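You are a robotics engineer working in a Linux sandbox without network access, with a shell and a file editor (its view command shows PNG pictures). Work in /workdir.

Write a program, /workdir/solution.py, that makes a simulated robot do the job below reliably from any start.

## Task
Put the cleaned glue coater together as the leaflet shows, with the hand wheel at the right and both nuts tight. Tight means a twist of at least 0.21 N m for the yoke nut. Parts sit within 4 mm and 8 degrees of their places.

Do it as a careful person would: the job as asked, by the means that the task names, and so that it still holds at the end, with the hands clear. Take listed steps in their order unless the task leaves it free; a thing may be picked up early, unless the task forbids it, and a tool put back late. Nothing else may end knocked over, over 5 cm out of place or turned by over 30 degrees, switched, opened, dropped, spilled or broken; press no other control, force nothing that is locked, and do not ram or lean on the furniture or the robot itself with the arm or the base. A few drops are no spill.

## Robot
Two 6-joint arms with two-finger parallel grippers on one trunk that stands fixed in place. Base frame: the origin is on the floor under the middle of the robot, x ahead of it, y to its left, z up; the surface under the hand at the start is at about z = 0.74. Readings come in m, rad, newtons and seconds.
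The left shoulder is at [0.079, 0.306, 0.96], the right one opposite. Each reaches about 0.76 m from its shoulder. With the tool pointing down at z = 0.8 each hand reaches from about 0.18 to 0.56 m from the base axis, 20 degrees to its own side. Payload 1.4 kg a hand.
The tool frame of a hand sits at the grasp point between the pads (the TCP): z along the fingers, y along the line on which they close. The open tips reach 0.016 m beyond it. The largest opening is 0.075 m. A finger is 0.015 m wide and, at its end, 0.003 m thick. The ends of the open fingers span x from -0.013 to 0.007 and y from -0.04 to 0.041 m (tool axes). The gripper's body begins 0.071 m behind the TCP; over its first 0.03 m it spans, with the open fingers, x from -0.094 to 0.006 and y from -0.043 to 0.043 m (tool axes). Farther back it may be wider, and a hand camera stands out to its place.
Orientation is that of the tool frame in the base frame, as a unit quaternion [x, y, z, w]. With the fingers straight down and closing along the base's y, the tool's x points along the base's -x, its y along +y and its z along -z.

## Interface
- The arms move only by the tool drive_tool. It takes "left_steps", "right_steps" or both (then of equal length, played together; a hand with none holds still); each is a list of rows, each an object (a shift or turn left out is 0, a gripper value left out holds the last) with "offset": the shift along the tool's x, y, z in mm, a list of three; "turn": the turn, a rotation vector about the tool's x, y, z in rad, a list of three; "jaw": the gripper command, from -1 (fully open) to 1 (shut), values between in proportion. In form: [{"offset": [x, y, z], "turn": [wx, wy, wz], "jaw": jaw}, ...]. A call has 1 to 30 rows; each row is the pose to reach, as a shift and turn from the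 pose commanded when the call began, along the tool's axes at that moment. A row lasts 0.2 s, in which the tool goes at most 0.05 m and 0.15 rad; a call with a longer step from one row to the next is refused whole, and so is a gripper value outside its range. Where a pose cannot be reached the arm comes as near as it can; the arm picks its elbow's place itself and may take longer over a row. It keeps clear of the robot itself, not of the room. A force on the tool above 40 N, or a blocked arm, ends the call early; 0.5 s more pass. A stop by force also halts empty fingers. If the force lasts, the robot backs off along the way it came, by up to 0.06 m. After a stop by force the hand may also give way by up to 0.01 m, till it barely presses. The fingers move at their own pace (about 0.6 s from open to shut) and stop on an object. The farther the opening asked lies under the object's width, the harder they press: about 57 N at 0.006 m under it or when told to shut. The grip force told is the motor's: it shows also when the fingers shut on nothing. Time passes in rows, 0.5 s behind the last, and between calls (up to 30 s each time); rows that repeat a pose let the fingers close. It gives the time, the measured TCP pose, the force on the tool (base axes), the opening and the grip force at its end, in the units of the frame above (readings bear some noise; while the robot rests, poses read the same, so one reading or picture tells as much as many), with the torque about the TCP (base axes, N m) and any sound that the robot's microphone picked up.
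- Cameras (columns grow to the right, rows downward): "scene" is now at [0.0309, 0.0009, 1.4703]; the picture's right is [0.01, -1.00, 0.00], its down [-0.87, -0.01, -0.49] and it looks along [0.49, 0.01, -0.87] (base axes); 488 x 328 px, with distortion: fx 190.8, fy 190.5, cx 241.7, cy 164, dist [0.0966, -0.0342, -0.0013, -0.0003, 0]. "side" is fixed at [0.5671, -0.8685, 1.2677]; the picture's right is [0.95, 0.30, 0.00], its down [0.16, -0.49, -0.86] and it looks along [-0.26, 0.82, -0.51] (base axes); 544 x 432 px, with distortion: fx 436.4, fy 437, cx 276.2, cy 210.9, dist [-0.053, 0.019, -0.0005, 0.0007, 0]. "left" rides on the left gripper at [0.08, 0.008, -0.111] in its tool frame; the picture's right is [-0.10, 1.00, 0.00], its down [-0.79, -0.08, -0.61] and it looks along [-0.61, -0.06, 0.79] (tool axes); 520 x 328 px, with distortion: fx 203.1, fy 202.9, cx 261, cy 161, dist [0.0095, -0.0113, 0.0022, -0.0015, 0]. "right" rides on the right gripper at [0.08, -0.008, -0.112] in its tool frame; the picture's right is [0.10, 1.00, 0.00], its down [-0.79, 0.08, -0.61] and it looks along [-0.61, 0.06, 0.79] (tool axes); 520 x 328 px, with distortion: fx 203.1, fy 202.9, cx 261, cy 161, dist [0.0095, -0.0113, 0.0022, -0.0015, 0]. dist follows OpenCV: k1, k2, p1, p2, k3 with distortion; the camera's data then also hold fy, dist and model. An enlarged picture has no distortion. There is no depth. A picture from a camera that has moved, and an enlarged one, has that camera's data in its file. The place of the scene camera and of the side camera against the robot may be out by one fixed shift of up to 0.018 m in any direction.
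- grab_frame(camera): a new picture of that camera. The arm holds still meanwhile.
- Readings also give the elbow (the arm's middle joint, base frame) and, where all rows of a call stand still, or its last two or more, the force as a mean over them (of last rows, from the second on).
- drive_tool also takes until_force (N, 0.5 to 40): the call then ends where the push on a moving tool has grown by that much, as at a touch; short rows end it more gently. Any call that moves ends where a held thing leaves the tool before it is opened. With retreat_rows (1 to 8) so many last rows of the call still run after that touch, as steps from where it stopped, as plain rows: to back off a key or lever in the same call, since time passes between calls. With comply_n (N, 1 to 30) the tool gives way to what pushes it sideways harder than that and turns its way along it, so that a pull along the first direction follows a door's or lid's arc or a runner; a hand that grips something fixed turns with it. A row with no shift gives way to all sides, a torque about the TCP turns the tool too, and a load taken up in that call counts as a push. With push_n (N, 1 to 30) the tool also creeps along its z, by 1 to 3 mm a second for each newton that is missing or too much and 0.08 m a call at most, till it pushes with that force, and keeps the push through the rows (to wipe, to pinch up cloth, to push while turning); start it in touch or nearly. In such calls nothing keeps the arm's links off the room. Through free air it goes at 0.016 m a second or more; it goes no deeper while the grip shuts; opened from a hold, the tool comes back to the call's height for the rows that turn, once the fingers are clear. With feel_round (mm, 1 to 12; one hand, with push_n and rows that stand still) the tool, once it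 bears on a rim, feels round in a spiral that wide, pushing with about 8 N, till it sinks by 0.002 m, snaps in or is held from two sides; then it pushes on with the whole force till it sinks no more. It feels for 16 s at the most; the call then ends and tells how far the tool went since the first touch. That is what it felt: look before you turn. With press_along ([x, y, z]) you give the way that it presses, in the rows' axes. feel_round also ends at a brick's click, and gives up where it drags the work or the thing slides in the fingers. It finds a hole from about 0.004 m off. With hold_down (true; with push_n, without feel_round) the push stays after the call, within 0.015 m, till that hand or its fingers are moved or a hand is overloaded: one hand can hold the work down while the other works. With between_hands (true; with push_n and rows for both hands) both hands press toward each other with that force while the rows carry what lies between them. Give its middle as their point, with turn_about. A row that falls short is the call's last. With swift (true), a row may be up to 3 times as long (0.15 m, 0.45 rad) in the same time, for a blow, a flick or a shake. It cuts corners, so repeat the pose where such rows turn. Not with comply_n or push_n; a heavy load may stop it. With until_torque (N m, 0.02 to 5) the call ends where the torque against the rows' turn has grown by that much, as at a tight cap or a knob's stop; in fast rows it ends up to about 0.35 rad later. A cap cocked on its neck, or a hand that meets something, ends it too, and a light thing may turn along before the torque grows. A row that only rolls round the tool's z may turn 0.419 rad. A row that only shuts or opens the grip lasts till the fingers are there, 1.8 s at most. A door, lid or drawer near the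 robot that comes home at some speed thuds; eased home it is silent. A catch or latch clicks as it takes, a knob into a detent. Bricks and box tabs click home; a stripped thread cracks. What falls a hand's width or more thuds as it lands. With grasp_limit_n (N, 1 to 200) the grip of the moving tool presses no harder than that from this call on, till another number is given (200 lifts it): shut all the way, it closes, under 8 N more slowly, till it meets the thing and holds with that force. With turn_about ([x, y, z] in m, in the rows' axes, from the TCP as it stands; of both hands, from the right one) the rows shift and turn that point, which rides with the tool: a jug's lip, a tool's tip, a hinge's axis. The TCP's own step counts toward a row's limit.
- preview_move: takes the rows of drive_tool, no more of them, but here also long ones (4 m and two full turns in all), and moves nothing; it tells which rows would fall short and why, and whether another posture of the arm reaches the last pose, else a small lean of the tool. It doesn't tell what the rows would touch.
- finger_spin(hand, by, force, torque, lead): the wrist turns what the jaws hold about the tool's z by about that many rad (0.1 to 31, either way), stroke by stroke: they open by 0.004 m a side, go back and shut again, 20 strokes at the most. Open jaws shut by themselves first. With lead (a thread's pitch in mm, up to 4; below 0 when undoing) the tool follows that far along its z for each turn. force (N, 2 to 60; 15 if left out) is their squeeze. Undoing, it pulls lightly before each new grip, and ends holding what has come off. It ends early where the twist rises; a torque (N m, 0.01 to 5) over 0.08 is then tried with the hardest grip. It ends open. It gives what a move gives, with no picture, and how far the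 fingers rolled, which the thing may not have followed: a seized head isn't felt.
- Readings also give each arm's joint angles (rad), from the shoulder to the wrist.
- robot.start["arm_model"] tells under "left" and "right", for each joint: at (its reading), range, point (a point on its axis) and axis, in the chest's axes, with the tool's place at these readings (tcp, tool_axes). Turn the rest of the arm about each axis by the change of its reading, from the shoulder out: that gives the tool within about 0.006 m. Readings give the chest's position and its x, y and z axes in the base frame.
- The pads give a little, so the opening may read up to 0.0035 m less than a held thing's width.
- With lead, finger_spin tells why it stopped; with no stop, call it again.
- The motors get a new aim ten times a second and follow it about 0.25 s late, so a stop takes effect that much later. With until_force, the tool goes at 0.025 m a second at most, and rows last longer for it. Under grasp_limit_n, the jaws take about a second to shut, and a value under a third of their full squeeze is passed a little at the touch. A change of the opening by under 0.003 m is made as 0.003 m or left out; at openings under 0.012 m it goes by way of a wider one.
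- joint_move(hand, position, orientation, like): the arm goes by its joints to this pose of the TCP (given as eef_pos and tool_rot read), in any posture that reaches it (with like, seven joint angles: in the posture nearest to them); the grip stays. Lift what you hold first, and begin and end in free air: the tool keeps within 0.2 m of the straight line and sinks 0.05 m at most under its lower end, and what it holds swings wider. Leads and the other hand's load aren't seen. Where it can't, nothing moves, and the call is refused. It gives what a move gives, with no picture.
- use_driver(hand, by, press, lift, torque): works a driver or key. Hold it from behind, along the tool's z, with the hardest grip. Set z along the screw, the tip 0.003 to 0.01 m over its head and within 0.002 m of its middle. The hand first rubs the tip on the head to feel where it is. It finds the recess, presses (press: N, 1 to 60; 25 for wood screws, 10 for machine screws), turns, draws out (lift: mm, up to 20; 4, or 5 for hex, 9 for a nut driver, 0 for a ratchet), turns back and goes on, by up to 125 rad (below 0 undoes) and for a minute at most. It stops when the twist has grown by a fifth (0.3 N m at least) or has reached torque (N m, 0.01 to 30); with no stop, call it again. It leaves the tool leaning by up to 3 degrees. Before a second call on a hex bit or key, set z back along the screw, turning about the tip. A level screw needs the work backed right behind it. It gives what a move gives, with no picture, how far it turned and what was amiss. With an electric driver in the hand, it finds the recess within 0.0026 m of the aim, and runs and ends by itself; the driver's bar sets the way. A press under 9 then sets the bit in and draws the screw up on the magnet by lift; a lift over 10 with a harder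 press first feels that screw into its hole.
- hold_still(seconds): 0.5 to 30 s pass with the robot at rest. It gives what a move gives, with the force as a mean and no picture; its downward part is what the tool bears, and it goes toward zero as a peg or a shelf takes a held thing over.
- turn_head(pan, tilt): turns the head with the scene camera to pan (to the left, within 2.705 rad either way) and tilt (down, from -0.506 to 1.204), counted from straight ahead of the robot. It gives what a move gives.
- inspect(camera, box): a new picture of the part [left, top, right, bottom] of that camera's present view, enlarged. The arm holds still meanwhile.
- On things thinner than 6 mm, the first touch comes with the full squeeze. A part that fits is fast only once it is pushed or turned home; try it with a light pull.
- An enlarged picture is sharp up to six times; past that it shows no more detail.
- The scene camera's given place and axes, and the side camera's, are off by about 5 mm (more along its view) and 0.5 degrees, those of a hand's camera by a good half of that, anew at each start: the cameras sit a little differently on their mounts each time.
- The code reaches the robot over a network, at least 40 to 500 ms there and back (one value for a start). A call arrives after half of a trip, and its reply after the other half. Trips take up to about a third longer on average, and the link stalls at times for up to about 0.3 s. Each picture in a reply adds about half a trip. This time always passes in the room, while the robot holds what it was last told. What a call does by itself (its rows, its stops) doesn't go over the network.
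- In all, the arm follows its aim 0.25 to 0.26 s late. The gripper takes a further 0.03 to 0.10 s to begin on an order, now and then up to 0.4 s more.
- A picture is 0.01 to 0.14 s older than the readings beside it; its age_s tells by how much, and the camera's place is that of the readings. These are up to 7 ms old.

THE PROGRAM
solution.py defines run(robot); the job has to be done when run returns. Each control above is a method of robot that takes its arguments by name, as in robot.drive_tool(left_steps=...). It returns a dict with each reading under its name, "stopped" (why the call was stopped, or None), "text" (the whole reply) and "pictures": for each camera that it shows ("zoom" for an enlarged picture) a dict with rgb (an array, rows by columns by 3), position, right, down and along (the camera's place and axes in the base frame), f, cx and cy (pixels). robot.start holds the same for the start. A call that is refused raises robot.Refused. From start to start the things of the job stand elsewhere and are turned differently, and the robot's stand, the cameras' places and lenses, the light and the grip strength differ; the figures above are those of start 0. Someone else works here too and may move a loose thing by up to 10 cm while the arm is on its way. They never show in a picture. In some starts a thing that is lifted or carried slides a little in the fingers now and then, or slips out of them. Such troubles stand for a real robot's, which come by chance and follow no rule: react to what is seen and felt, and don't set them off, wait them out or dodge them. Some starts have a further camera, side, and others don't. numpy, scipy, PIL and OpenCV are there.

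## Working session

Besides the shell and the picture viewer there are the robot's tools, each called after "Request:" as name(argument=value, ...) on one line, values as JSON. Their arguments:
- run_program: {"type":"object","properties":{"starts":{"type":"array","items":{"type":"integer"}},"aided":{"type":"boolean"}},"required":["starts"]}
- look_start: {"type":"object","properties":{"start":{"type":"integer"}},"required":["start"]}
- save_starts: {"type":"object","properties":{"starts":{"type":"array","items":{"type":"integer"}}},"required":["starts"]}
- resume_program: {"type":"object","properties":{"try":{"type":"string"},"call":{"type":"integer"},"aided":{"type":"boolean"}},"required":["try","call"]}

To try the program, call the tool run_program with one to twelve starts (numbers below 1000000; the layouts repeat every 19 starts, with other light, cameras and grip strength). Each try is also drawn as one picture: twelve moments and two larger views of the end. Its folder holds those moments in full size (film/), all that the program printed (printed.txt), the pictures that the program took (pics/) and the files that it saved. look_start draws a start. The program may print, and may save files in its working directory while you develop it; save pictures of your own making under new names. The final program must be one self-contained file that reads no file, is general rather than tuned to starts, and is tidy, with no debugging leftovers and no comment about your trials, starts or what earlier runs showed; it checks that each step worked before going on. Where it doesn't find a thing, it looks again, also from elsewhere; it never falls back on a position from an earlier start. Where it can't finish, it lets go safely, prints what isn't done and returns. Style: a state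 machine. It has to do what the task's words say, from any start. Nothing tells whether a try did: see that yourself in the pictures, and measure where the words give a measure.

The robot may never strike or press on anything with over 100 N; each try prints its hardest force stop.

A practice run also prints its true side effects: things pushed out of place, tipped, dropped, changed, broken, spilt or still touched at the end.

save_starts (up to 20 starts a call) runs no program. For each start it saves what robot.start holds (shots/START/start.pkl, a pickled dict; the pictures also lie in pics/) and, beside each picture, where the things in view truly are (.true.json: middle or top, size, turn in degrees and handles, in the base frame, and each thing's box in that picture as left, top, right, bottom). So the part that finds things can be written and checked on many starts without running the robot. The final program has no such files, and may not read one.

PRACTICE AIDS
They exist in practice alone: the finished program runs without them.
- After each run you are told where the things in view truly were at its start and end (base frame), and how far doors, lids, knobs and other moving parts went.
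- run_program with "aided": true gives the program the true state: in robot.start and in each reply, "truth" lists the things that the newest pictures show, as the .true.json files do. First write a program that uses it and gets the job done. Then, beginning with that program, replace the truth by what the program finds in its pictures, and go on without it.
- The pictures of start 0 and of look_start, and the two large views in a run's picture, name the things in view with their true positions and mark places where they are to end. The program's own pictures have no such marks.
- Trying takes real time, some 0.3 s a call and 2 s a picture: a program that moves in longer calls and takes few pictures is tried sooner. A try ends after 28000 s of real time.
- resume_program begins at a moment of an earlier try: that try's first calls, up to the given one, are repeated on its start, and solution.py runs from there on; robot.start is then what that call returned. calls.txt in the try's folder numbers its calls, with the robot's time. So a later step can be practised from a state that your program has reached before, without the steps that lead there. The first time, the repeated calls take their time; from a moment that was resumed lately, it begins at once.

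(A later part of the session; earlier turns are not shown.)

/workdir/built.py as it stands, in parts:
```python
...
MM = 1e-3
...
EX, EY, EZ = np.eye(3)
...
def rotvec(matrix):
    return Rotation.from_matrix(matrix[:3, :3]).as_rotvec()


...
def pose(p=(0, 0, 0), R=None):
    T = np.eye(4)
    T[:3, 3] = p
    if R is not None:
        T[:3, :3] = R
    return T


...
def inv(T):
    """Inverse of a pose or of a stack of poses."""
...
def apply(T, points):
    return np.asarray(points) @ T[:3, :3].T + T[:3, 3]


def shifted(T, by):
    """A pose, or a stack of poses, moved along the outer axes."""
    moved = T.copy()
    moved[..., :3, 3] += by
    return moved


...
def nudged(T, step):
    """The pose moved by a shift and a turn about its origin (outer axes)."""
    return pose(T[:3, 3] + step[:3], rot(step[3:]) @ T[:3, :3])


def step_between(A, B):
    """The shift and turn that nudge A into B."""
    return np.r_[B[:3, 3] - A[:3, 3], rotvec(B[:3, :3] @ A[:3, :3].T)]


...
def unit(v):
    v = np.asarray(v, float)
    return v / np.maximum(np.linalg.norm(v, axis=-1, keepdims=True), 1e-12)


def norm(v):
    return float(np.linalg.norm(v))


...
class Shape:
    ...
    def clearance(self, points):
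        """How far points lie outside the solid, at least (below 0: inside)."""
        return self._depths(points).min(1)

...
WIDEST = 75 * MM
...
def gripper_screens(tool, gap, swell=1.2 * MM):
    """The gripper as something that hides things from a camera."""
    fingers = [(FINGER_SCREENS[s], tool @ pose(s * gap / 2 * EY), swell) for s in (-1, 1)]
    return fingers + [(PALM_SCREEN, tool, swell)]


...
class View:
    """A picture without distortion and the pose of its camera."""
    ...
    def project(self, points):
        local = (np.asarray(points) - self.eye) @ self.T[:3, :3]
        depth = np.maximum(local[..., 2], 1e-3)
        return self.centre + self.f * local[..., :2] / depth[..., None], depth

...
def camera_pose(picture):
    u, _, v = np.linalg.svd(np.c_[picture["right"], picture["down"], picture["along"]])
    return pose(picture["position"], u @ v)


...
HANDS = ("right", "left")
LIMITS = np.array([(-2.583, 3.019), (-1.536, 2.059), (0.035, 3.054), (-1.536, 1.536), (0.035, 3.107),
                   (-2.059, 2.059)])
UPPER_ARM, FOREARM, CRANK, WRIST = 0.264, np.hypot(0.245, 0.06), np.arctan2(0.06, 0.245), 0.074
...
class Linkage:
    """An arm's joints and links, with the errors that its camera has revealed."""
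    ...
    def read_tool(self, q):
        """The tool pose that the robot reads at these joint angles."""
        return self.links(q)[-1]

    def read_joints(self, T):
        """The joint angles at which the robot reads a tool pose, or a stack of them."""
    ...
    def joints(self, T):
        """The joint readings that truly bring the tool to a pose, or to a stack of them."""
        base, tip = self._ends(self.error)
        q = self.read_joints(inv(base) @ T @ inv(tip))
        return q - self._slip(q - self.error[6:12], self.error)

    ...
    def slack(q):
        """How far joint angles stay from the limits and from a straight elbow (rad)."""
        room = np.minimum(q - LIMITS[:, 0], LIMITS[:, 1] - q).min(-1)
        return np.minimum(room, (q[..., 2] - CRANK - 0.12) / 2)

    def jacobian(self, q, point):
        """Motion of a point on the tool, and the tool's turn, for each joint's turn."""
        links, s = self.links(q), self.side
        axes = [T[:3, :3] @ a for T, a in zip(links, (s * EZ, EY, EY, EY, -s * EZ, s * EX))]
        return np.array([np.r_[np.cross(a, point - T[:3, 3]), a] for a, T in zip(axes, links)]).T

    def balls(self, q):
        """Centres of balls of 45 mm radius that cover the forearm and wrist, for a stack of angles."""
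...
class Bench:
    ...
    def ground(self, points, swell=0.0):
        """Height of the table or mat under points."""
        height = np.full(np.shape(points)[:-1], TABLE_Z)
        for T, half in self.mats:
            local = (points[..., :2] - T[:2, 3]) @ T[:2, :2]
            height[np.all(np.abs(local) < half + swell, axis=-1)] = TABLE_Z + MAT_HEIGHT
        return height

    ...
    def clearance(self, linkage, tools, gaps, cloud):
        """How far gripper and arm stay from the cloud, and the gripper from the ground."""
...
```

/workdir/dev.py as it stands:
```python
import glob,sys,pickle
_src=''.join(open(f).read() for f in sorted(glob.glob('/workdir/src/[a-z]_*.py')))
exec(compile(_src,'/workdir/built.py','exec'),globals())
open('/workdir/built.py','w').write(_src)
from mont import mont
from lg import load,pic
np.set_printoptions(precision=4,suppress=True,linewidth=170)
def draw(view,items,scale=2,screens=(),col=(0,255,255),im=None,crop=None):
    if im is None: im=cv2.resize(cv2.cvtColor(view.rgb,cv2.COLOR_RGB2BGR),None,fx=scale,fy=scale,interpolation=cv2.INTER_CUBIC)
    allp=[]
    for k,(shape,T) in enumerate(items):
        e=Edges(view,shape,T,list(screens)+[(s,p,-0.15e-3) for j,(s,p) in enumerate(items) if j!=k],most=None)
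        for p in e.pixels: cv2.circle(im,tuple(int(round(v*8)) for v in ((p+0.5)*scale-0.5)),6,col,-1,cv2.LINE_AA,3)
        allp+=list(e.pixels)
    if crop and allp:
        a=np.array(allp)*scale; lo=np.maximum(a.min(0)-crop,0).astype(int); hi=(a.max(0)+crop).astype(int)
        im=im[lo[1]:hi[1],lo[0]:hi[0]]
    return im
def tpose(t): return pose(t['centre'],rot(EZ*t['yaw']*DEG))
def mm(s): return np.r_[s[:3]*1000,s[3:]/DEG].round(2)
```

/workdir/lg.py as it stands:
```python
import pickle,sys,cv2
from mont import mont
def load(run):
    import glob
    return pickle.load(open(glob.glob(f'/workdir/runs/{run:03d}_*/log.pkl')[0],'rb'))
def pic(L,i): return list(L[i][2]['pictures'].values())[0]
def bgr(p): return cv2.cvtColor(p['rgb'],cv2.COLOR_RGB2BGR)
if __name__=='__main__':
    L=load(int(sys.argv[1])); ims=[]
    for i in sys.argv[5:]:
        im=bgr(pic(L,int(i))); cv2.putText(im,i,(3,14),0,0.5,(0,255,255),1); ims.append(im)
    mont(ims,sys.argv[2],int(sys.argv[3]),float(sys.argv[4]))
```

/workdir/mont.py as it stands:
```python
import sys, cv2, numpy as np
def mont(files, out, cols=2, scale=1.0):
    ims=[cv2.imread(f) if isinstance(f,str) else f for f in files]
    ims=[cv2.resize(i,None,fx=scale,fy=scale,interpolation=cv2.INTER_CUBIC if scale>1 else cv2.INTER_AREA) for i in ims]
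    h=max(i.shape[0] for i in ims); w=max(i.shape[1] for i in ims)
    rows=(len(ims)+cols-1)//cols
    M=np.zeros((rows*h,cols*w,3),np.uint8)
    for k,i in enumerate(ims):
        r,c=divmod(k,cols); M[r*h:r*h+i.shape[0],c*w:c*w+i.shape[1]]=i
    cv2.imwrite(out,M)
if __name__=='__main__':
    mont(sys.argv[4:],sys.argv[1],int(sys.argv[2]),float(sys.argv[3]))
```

View /workdir/v/a.png

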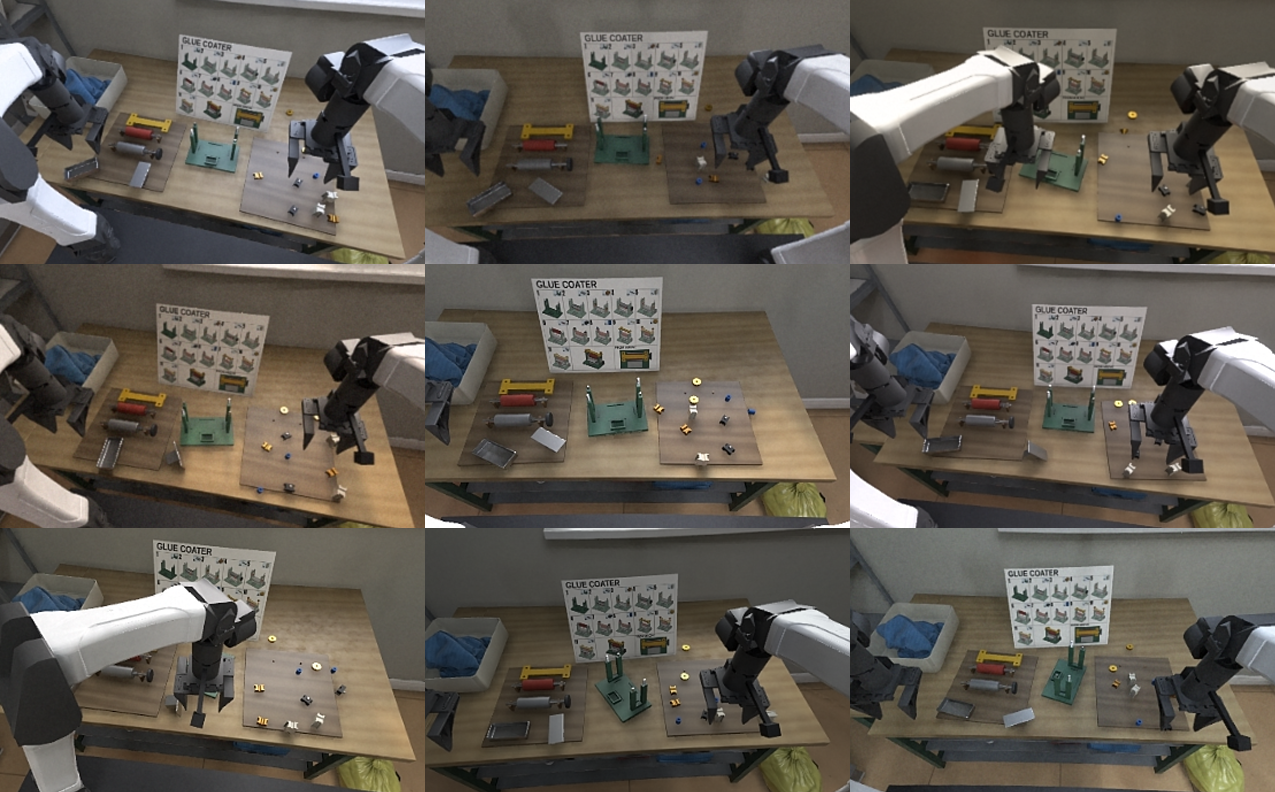

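```bash
cd /workdir && ls runs/006_start0/pics | head -8; cat runs/006_start0/pics/003_*.json | head -c 600; df -h /workdir | tail -1; cat > src/f_arm.py <<'E'


# ---------------------------------------------------------------- moving an arm

class Trouble(Exception):
    """A step did not go as it should."""


def box_round(camera, points, margin):
    """The part of a camera's picture that shows these points with a margin (m)."""
    pixels, depth = camera.project(points)
    spare = (margin * camera.f / depth)[:, None] * (1 + ((pixels - camera.centre) / camera.f) ** 2)
    low, high = (np.clip(p, 0, camera.size) for p in ((pixels - spare).min(0), (pixels + spare).max(0)))
    half = camera.size * max(((high - low) / camera.size).max(), 1 / 6) / 2
    middle = np.clip((low + high) / 2, half, camera.size - half)
    return [int(round(v)) for v in np.r_[middle - half, middle + half]]


class Arm:
    """An arm with soft, rubbing joints, its gripper and its camera.

    Poses are true ones.  The aims sent to the robot lie beyond them by what
    friction and loads take away.
    """

    STIFFNESS = np.array([80.0, 80.0, 80.0, 10.0, 10.0, 10.0])
    PARKED = np.array([-1.05, -0.25, 1.85, 1.05, np.pi / 2, 0.0])

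    def __init__(self, robot, hand):
        self.robot, self.hand = robot, hand
        self.linkage = Linkage(hand)
        self.lag = np.array([[-4.5, -20, -14, -11, -10, -9], [4.5, 20, 5, 11, 10, 9]]) * 1e-3
        self.opening = WIDEST
        self.held = self.grip = self.aim = None
        self._read(robot.start)
        self.camera = View(robot.start["pictures"][hand])
        self.mount = self.read_mount = inv(self.linkage.read_tool(self.q)) @ self.camera.T

    def _read(self, reply):
        self.q = np.delete(np.array(reply[self.hand + "_joint angles"], float), 2)
        self.gap = float(reply[self.hand + "_finger_gap"])
        self.stopped, self.text = reply["stopped"], reply["text"]

    @property
    def tool(self):
        return self.linkage.tool(self.q)

    @property
    def load(self):
        """Pose of the held part."""
        return self.tool @ self.grip

    def call(self, control, **arguments):
        """Calls one of the robot's own routines, which leave the commanded pose unknown."""
        self.aim = None
        try:
            self._read(getattr(self.robot, control)(hand=self.hand, **arguments))
        except self.robot.Refused as refusal:
            raise Trouble(f"{control} was refused: {refusal}")

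    def _take_over(self):
        """Makes the commanded pose a known one."""
        aim = self.q + self.lag.mean(0) + self._yielding(self.q, None)
        T = self.linkage.read_tool(aim)
        self.call("joint_move", position=T[:3, 3].tolist(),
                  orientation=Rotation.from_matrix(T[:3, :3]).as_quat().tolist())
        self.aim = aim

    def _rows(self, aims):
        """Splits a series of joint aims into calls whose rows keep the limits."""
        fine, last = [], self.aim
        for aim in aims:
            step = step_between(self.linkage.read_tool(last), self.linkage.read_tool(aim))
            count = int(max(norm(step[:3]) / 0.044, norm(step[3:]) / 0.135)) + 1
            fine += list(np.linspace(last, aim, count + 1)[1:])
            last = aim
        return [fine[k:k + 30] for k in range(0, len(fine), 30)]

    def _drive(self, aims, **options):
        if self.aim is None:
            self._take_over()
        low, high = LIMITS[:, 0] + 0.004, LIMITS[:, 1] - 0.004
        low[2] = CRANK + 0.04
        jaw = float(np.clip(1 - 2 * self.opening / WIDEST, -1, 1))
        for part in self._rows(np.clip(aims, low, high)):
            back = inv(self.linkage.read_tool(self.aim))
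            steps = [back @ self.linkage.read_tool(aim) for aim in part]
            rows = [{"offset": (T[:3, 3] / MM).tolist(), "turn": rotvec(T).tolist(), "jaw": jaw} for T in steps]
            try:
                self._read(self.robot.drive_tool(**{self.hand + "_steps": rows}, **options))
            except self.robot.Refused as refusal:
                raise Trouble(f"a move was refused: {refusal}")
            self.aim = part[-1]
            if self.stopped:
                self.aim = None
                raise Trouble(f"the {self.hand} arm was stopped: {self.stopped}")

    def _yielding(self, q, push):
        """How far the joints give under the held part's weight and a push (N) through it."""
        force = np.zeros(3) if push is None else np.array(push, float)
        T = self.linkage.read_tool(q)
        if self.held:
            force, T = force + 9.81 * self.held.kind.mass * EZ, T @ self.grip
        return self.linkage.jacobian(q, T[:3, 3])[:3].T @ force / self.STIFFNESS if force.any() else 0.0

    def follow(self, path, push=None, free=True):
        """Takes the joints through a row of angles each; in free air it learns their lag."""
        if self.aim is None:
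            self._take_over()
        path = np.asarray(path)
        around = np.vstack([self.q, path, path[-1]])
        way, since, aims = np.zeros(6), self.q.copy(), []
        for k, q in enumerate(path):
            ahead = around[k + 2] - around[k]
            new = np.where((np.abs(ahead) > 3e-4) & (np.ptp(around, axis=0) > 2e-3), np.sign(ahead), way)
            since, way = np.where(new != way, around[k], since), new
            aims.append(q + self.lag.mean(0) + way * np.ptp(self.lag, axis=0) / 2 + self._yielding(q, push))
        self._drive(aims + aims[-1:])
        if free and push is None:
            for j in np.flatnonzero(way * (path[-1] - since) > 0.02):
                self.lag[int(way[j] > 0), j] += 0.35 * np.clip(path[-1, j] - self.q[j], -0.012, 0.012)

    def move(self, *poses, pace=8 * MM, **how):
        """Moves the tool along straight lines through the poses."""
        way, last = [], self.tool
        for T in poses:
            step = step_between(last, T)
            count = int(max(norm(step[:3]), 0.2 * norm(step[3:])) / pace) + 1
            way += [nudged(last, step * (k + 1) / count) for k in range(count)]
            last = T
        path = self.linkage.joints(np.array(way))
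        if self.linkage.slack(path).min() < min(-0.035, self.linkage.slack(self.q) - 0.01):
            raise Trouble(f"the {self.hand} arm cannot reach where it should go")
        self.follow(path, **how)

    def settle(self, T, within=1.2 * MM):
        """Works off what a move has left between the tool and a pose."""
        for _ in range(3):
            miss = step_between(self.tool, T)
            if norm(miss[:3]) < within and norm(miss[3:]) < within / 0.08:
                break
            self.move(T)

    def set_jaws(self, opening):
        self.opening = opening
        if self.aim is None:
            self._take_over()
        self._drive([self.aim] * 3)

    def look(self, points, margin):
        """An enlarged picture of these points."""
        self.camera.T = self.tool @ self.mount
        picture = self.robot.inspect(camera=self.hand, box=box_round(self.camera, points, margin))
        picture = picture["pictures"]["zoom"]
        self.q = self.linkage.read_joints(camera_pose(picture) @ inv(self.read_mount))
        return View(picture, self.tool @ self.mount)

    def screens(self):
        return gripper_screens(self.tool, self.gap)

    def _room(self, bench, path, cloud, tree):
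        """The least room that gripper, arm and held part have at each row of a path."""
        tools = np.array([self.linkage.tool(q) for q in path])
        gap = self.gap if self.held else max(self.gap, self.opening)
        room = np.minimum(*bench.clearance(self.linkage, tools, gap, cloud))
        if self.held:
            points = self.held.kind.cloud[::max(1, len(self.held.kind.cloud) // 250)]
            points = np.array([apply(T @ self.grip, points) for T in tools])
            apart = tree.query(points, distance_upper_bound=0.03)[0] - 2 * MM
            room = np.minimum(room, np.minimum(apart, points[..., 2] - bench.ground(points)).min(1))
        return room

    def _lifted(self, q, height, tuck):
        """A posture like q with the tool at least so high, and drawn toward the shoulder."""
        T = self.linkage.tool(q)
        inward = unit((self.linkage.shoulder - T[:3, 3]) * (1, 1, 0))
        q = self.linkage.joints(shifted(T, max(height - T[2, 3], 0) * EZ + tuck * inward))
        return np.clip(q, LIMITS[:, 0] + (0.05, 0.05, CRANK + 0.2, 0.05, 0.05, 0.05), LIMITS[:, 1] - 0.05)

    def _spaced(self, postures):
        """Rows of joint angles that lead through the postures, slower at both ends."""
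        path = [postures[0]]
        for a, b in zip(postures, postures[1:]):
            step = step_between(self.linkage.read_tool(a), self.linkage.read_tool(b))
            size = max(norm(step[:3]) / 0.028, np.abs(b - a).max() / 0.11)
            path += list(np.linspace(a, b, int(np.ceil(size)) + 1)[1:])
        if len(path) > 1:
            path[1:1] = [0.65 * path[0] + 0.35 * path[1]]
            path[-1:-1] = [path[-1] + share * (path[-2] - path[-1]) for share in (0.45, 0.15)]
        return np.array(path)

    def route(self, bench, goal, wanted=22 * MM):
        """The lowest way to a posture that keeps the wanted room, or else the roomiest."""
        cloud = bench.cloud([self.held])
        tree = cKDTree(cloud[::2], balanced_tree=False)
        ends = self._room(bench, [self.q, goal], cloud, tree) - 1.5 * MM
        places = [self.linkage.tool(q)[:3, 3] for q in (self.q, goal)]
        best, least = None, -np.inf
        for tuck, height in itertools.product((0, 0.06, 0.14), (0, 0.84, 0.88, 0.92, 0.96, 1.0, 1.05)):
            ups = [[self._lifted(q, height, t) for t in (0, tuck)] for q in (self.q, goal)]
            path = self._spaced([self.q, *ups[0], *ups[1][::-1], goal])
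            tips = np.array([self.linkage.tool(q)[:3, 3] for q in path])
            need = np.min([end + 0.25 * np.linalg.norm(tips - p, axis=1) for end, p in zip(ends, places)], 0)
            spare = (self._room(bench, path, cloud, tree) - np.minimum(need, wanted)).min()
            if spare > least:
                best, least = path, spare
            if least >= 0:
                break
        if least < -0.6 * wanted:
            raise Trouble(f"the {self.hand} arm finds no free way")
        return best

    def travel(self, bench, T):
        self.follow(self.route(bench, self.linkage.joints(T)))

    def park(self, bench):
        if np.abs(self.q - self.PARKED).max() > 0.2:
            self.follow(self.route(bench, self.PARKED))
E
cat > /tmp/a.py <<'E'
from dev import *
l=Linkage('right'); print(l.tool(Arm.PARKED)); print(l.balls(Arm.PARKED[None]))
for s in range(19):
    st=pickle.load(open(f'shots/{s}/start.pkl','rb')); print(s,[np.round(st[h+'_eef_pos'],2).tolist() for h in HANDS],[np.round(np.delete(st[h+'_joint angles'],2),1).tolist() for h in HANDS],np.round(st['head pan, tilt'],2),st['chest position'])
E
OMP_NUM_THREADS=1 python3 /tmp/a.py
```

```text
000_left.json
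000_left.png
000_right.json
000_right.png
000_scene.json
000_scene.png
000_side.json
000_side.png
{"position": [0.5671, -0.8685, 1.2677], "right": [0.9526, 0.3044, 0.0], "down": [0.1566, -0.4901, -0.8575], "along": [-0.261, 0.8168, -0.5145], "f": 1079.7, "cx": 330.4, "cy": 350.9, "age_s": 0.093}/dev/vda        252G  1.8G   80G   3% /
[[-0.4386  0.8674  0.2349  0.1973]
 [ 0.7647  0.4976 -0.4095 -0.5394]
 [-0.472   0.     -0.8816  1.036 ]
 [ 0.      0.      0.      1.    ]]
[[[ 0.0375 -0.2607  1.2158]
  [ 0.0681 -0.3142  1.229 ]
  [ 0.0988 -0.3677  1.2422]
  [ 0.1295 -0.4212  1.2554]
  [ 0.1602 -0.4746  1.2686]
  [ 0.1776 -0.5049  1.2034]
  [ 0.2039 -0.5508  1.2317]]]
0 [[0.3, -0.26, 1.02], [0.3, 0.39, 0.97]] [[0.1, 0.1, 1.6, 1.5, 1.6, 0.1], [-0.3, 0.1, 1.7, 1.3, 1.6, -0.3]] [0.01 1.05] [-0.0003, 0.0, 0.9599]
1 [[0.3, -0.15, 1.03], [0.29, 0.43, 0.97]] [[0.5, 0.2, 1.4, 1.5, 1.6, 0.5], [-0.4, 0.1, 1.8, 1.3, 1.6, -0.4]] [0.22 1.04] [0.0001, -0.0, 0.9599]
2 [[0.3, -0.25, 0.97], [0.3, 0.4, 0.97]] [[0.2, 0.1, 1.8, 1.3, 1.6, 0.1], [-0.3, 0.1, 1.7, 1.3, 1.6, -0.3]] [-0.02  1.05] [-0.0001, -0.0, 0.96]
3 [[0.33, -0.21, 0.97], [0.29, 0.42, 0.97]] [[0.3, 0.2, 1.6, 1.3, 1.6, 0.3], [-0.4, 0.1, 1.7, 1.3, 1.6, -0.4]] [0.23 1.1 ] [-0.0, -0.0, 0.9601]
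4 [[0.34, -0.2, 0.97], [0.25, 0.1, 1.03]] [[0.3, 0.3, 1.6, 1.3, 1.6, 0.3], [0.7, 0.2, 1.5, 1.5, 1.6, 0.7]] [0.33 1.03] [-0.0, 0.0001, 0.9598]
5 [[0.33, -0.22, 0.97], [0.32, 0.11, 0.97]] [[0.3, 0.2, 1.6, 1.3, 1.6, 0.3], [0.6, 0.3, 1.5, 1.3, 1.6, 0.6]] [0.08 0.99] [0.0001, 0.0, 0.96]
6 [[0.33, -0.22, 0.98], [0.3, 0.4, 0.97]] [[0.3, 0.2, 1.6, 1.3, 1.6, 0.2], [-0.3, 0.1, 1.7, 1.3, 1.6, -0.3]] [0.21 1.03] [-0.0001, 0.0, 0.9599]
7 [[0.34, -0.2, 0.97], [0.27, 0.45, 0.97]] [[0.3, 0.2, 1.6, 1.3, 1.6, 0.3], [-0.5, 0.1, 1.8, 1.3, 1.6, -0.5]] [0.18 1.  ] [0.0002, 0.0, 0.96]
8 [[0.23, -0.5, 1.03], [0.29, 0.42, 0.97]] [[-0.8, 0.1, 1.5, 1.5, 1.6, -0.8], [-0.4, 0.1, 1.7, 1.3, 1.6, -0.4]] [0.1  0.88] [0.0001, -0.0, 0.9597]
9 [[0.28, -0.28, 0.97], [0.3, 0.39, 0.97]] [[0.1, -0.0, 1.9, 1.3, 1.6, 0.1], [-0.3, 0.1, 1.7, 1.3, 1.6, -0.3]] [0.01 1.  ] [0.0001, 0.0001, 0.9601]
10 [[0.23, -0.49, 1.01], [0.28, 0.43, 1.0]] [[-0.7, 0.1, 1.6, 1.4, 1.6, -0.7], [-0.4, 0.1, 1.6, 1.4, 1.6, -0.4]] [0.   1.02] [-0.0001, -0.0001, 0.96]
11 [[0.26, -0.47, 0.97], [0.3, 0.15, 0.97]] [[-0.6, 0.1, 1.8, 1.3, 1.6, -0.6], [0.5, 0.2, 1.7, 1.3, 1.6, 0.5]] [0.31 1.  ] [0.0, 0.0001, 0.9602]
12 [[0.28, -0.18, 1.0], [0.29, 0.41, 0.97]] [[0.4, 0.1, 1.7, 1.4, 1.6, 0.4], [-0.4, 0.1, 1.7, 1.3, 1.6, -0.4]] [0.11 0.99] [0.0002, -0.0, 0.9601]
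13 [[0.32, -0.28, 0.97], [0.3, 0.4, 0.97]] [[0.1, 0.1, 1.7, 1.3, 1.6, 0.1], [-0.3, 0.1, 1.7, 1.3, 1.6, -0.3]] [0.1  0.93] [-0.0001, -0.0001, 0.9601]
14 [[0.23, -0.5, 1.01], [0.27, 0.03, 0.98]] [[-0.8, 0.1, 1.6, 1.4, 1.6, -0.7], [0.8, 0.4, 1.4, 1.4, 1.6, 0.8]] [0.13 1.03] [-0.0, 0.0001, 0.96]
15 [[0.34, -0.24, 0.97], [0.28, 0.43, 0.99]] [[0.2, 0.2, 1.6, 1.3, 1.6, 0.2], [-0.4, 0.1, 1.7, 1.4, 1.6, -0.4]] [0.23 1.  ] [0.0001, -0.0, 0.96]
16 [[0.31, -0.24, 0.97], [0.29, 0.43, 0.97]] [[0.2, 0.1, 1.7, 1.3, 1.6, 0.2], [-0.4, 0.1, 1.7, 1.3, 1.6, -0.4]] [-0.04  0.95] [0.0, -0.0, 0.9598]
17 [[0.28, -0.27, 0.97], [0.3, 0.41, 0.97]] [[0.1, -0.0, 1.9, 1.3, 1.6, 0.1], [-0.4, 0.1, 1.7, 1.3, 1.6, -0.3]] [0.03 0.99] [-0.0002, 0.0001, 0.96]
18 [[0.33, -0.29, 0.97], [0.3, 0.4, 0.97]] [[0.0, 0.1, 1.7, 1.3, 1.6, 0.0], [-0.4, 0.1, 1.7, 1.3, 1.6, -0.3]] [0.11 0.96] [0.0002, 0.0002, 0.96]
```

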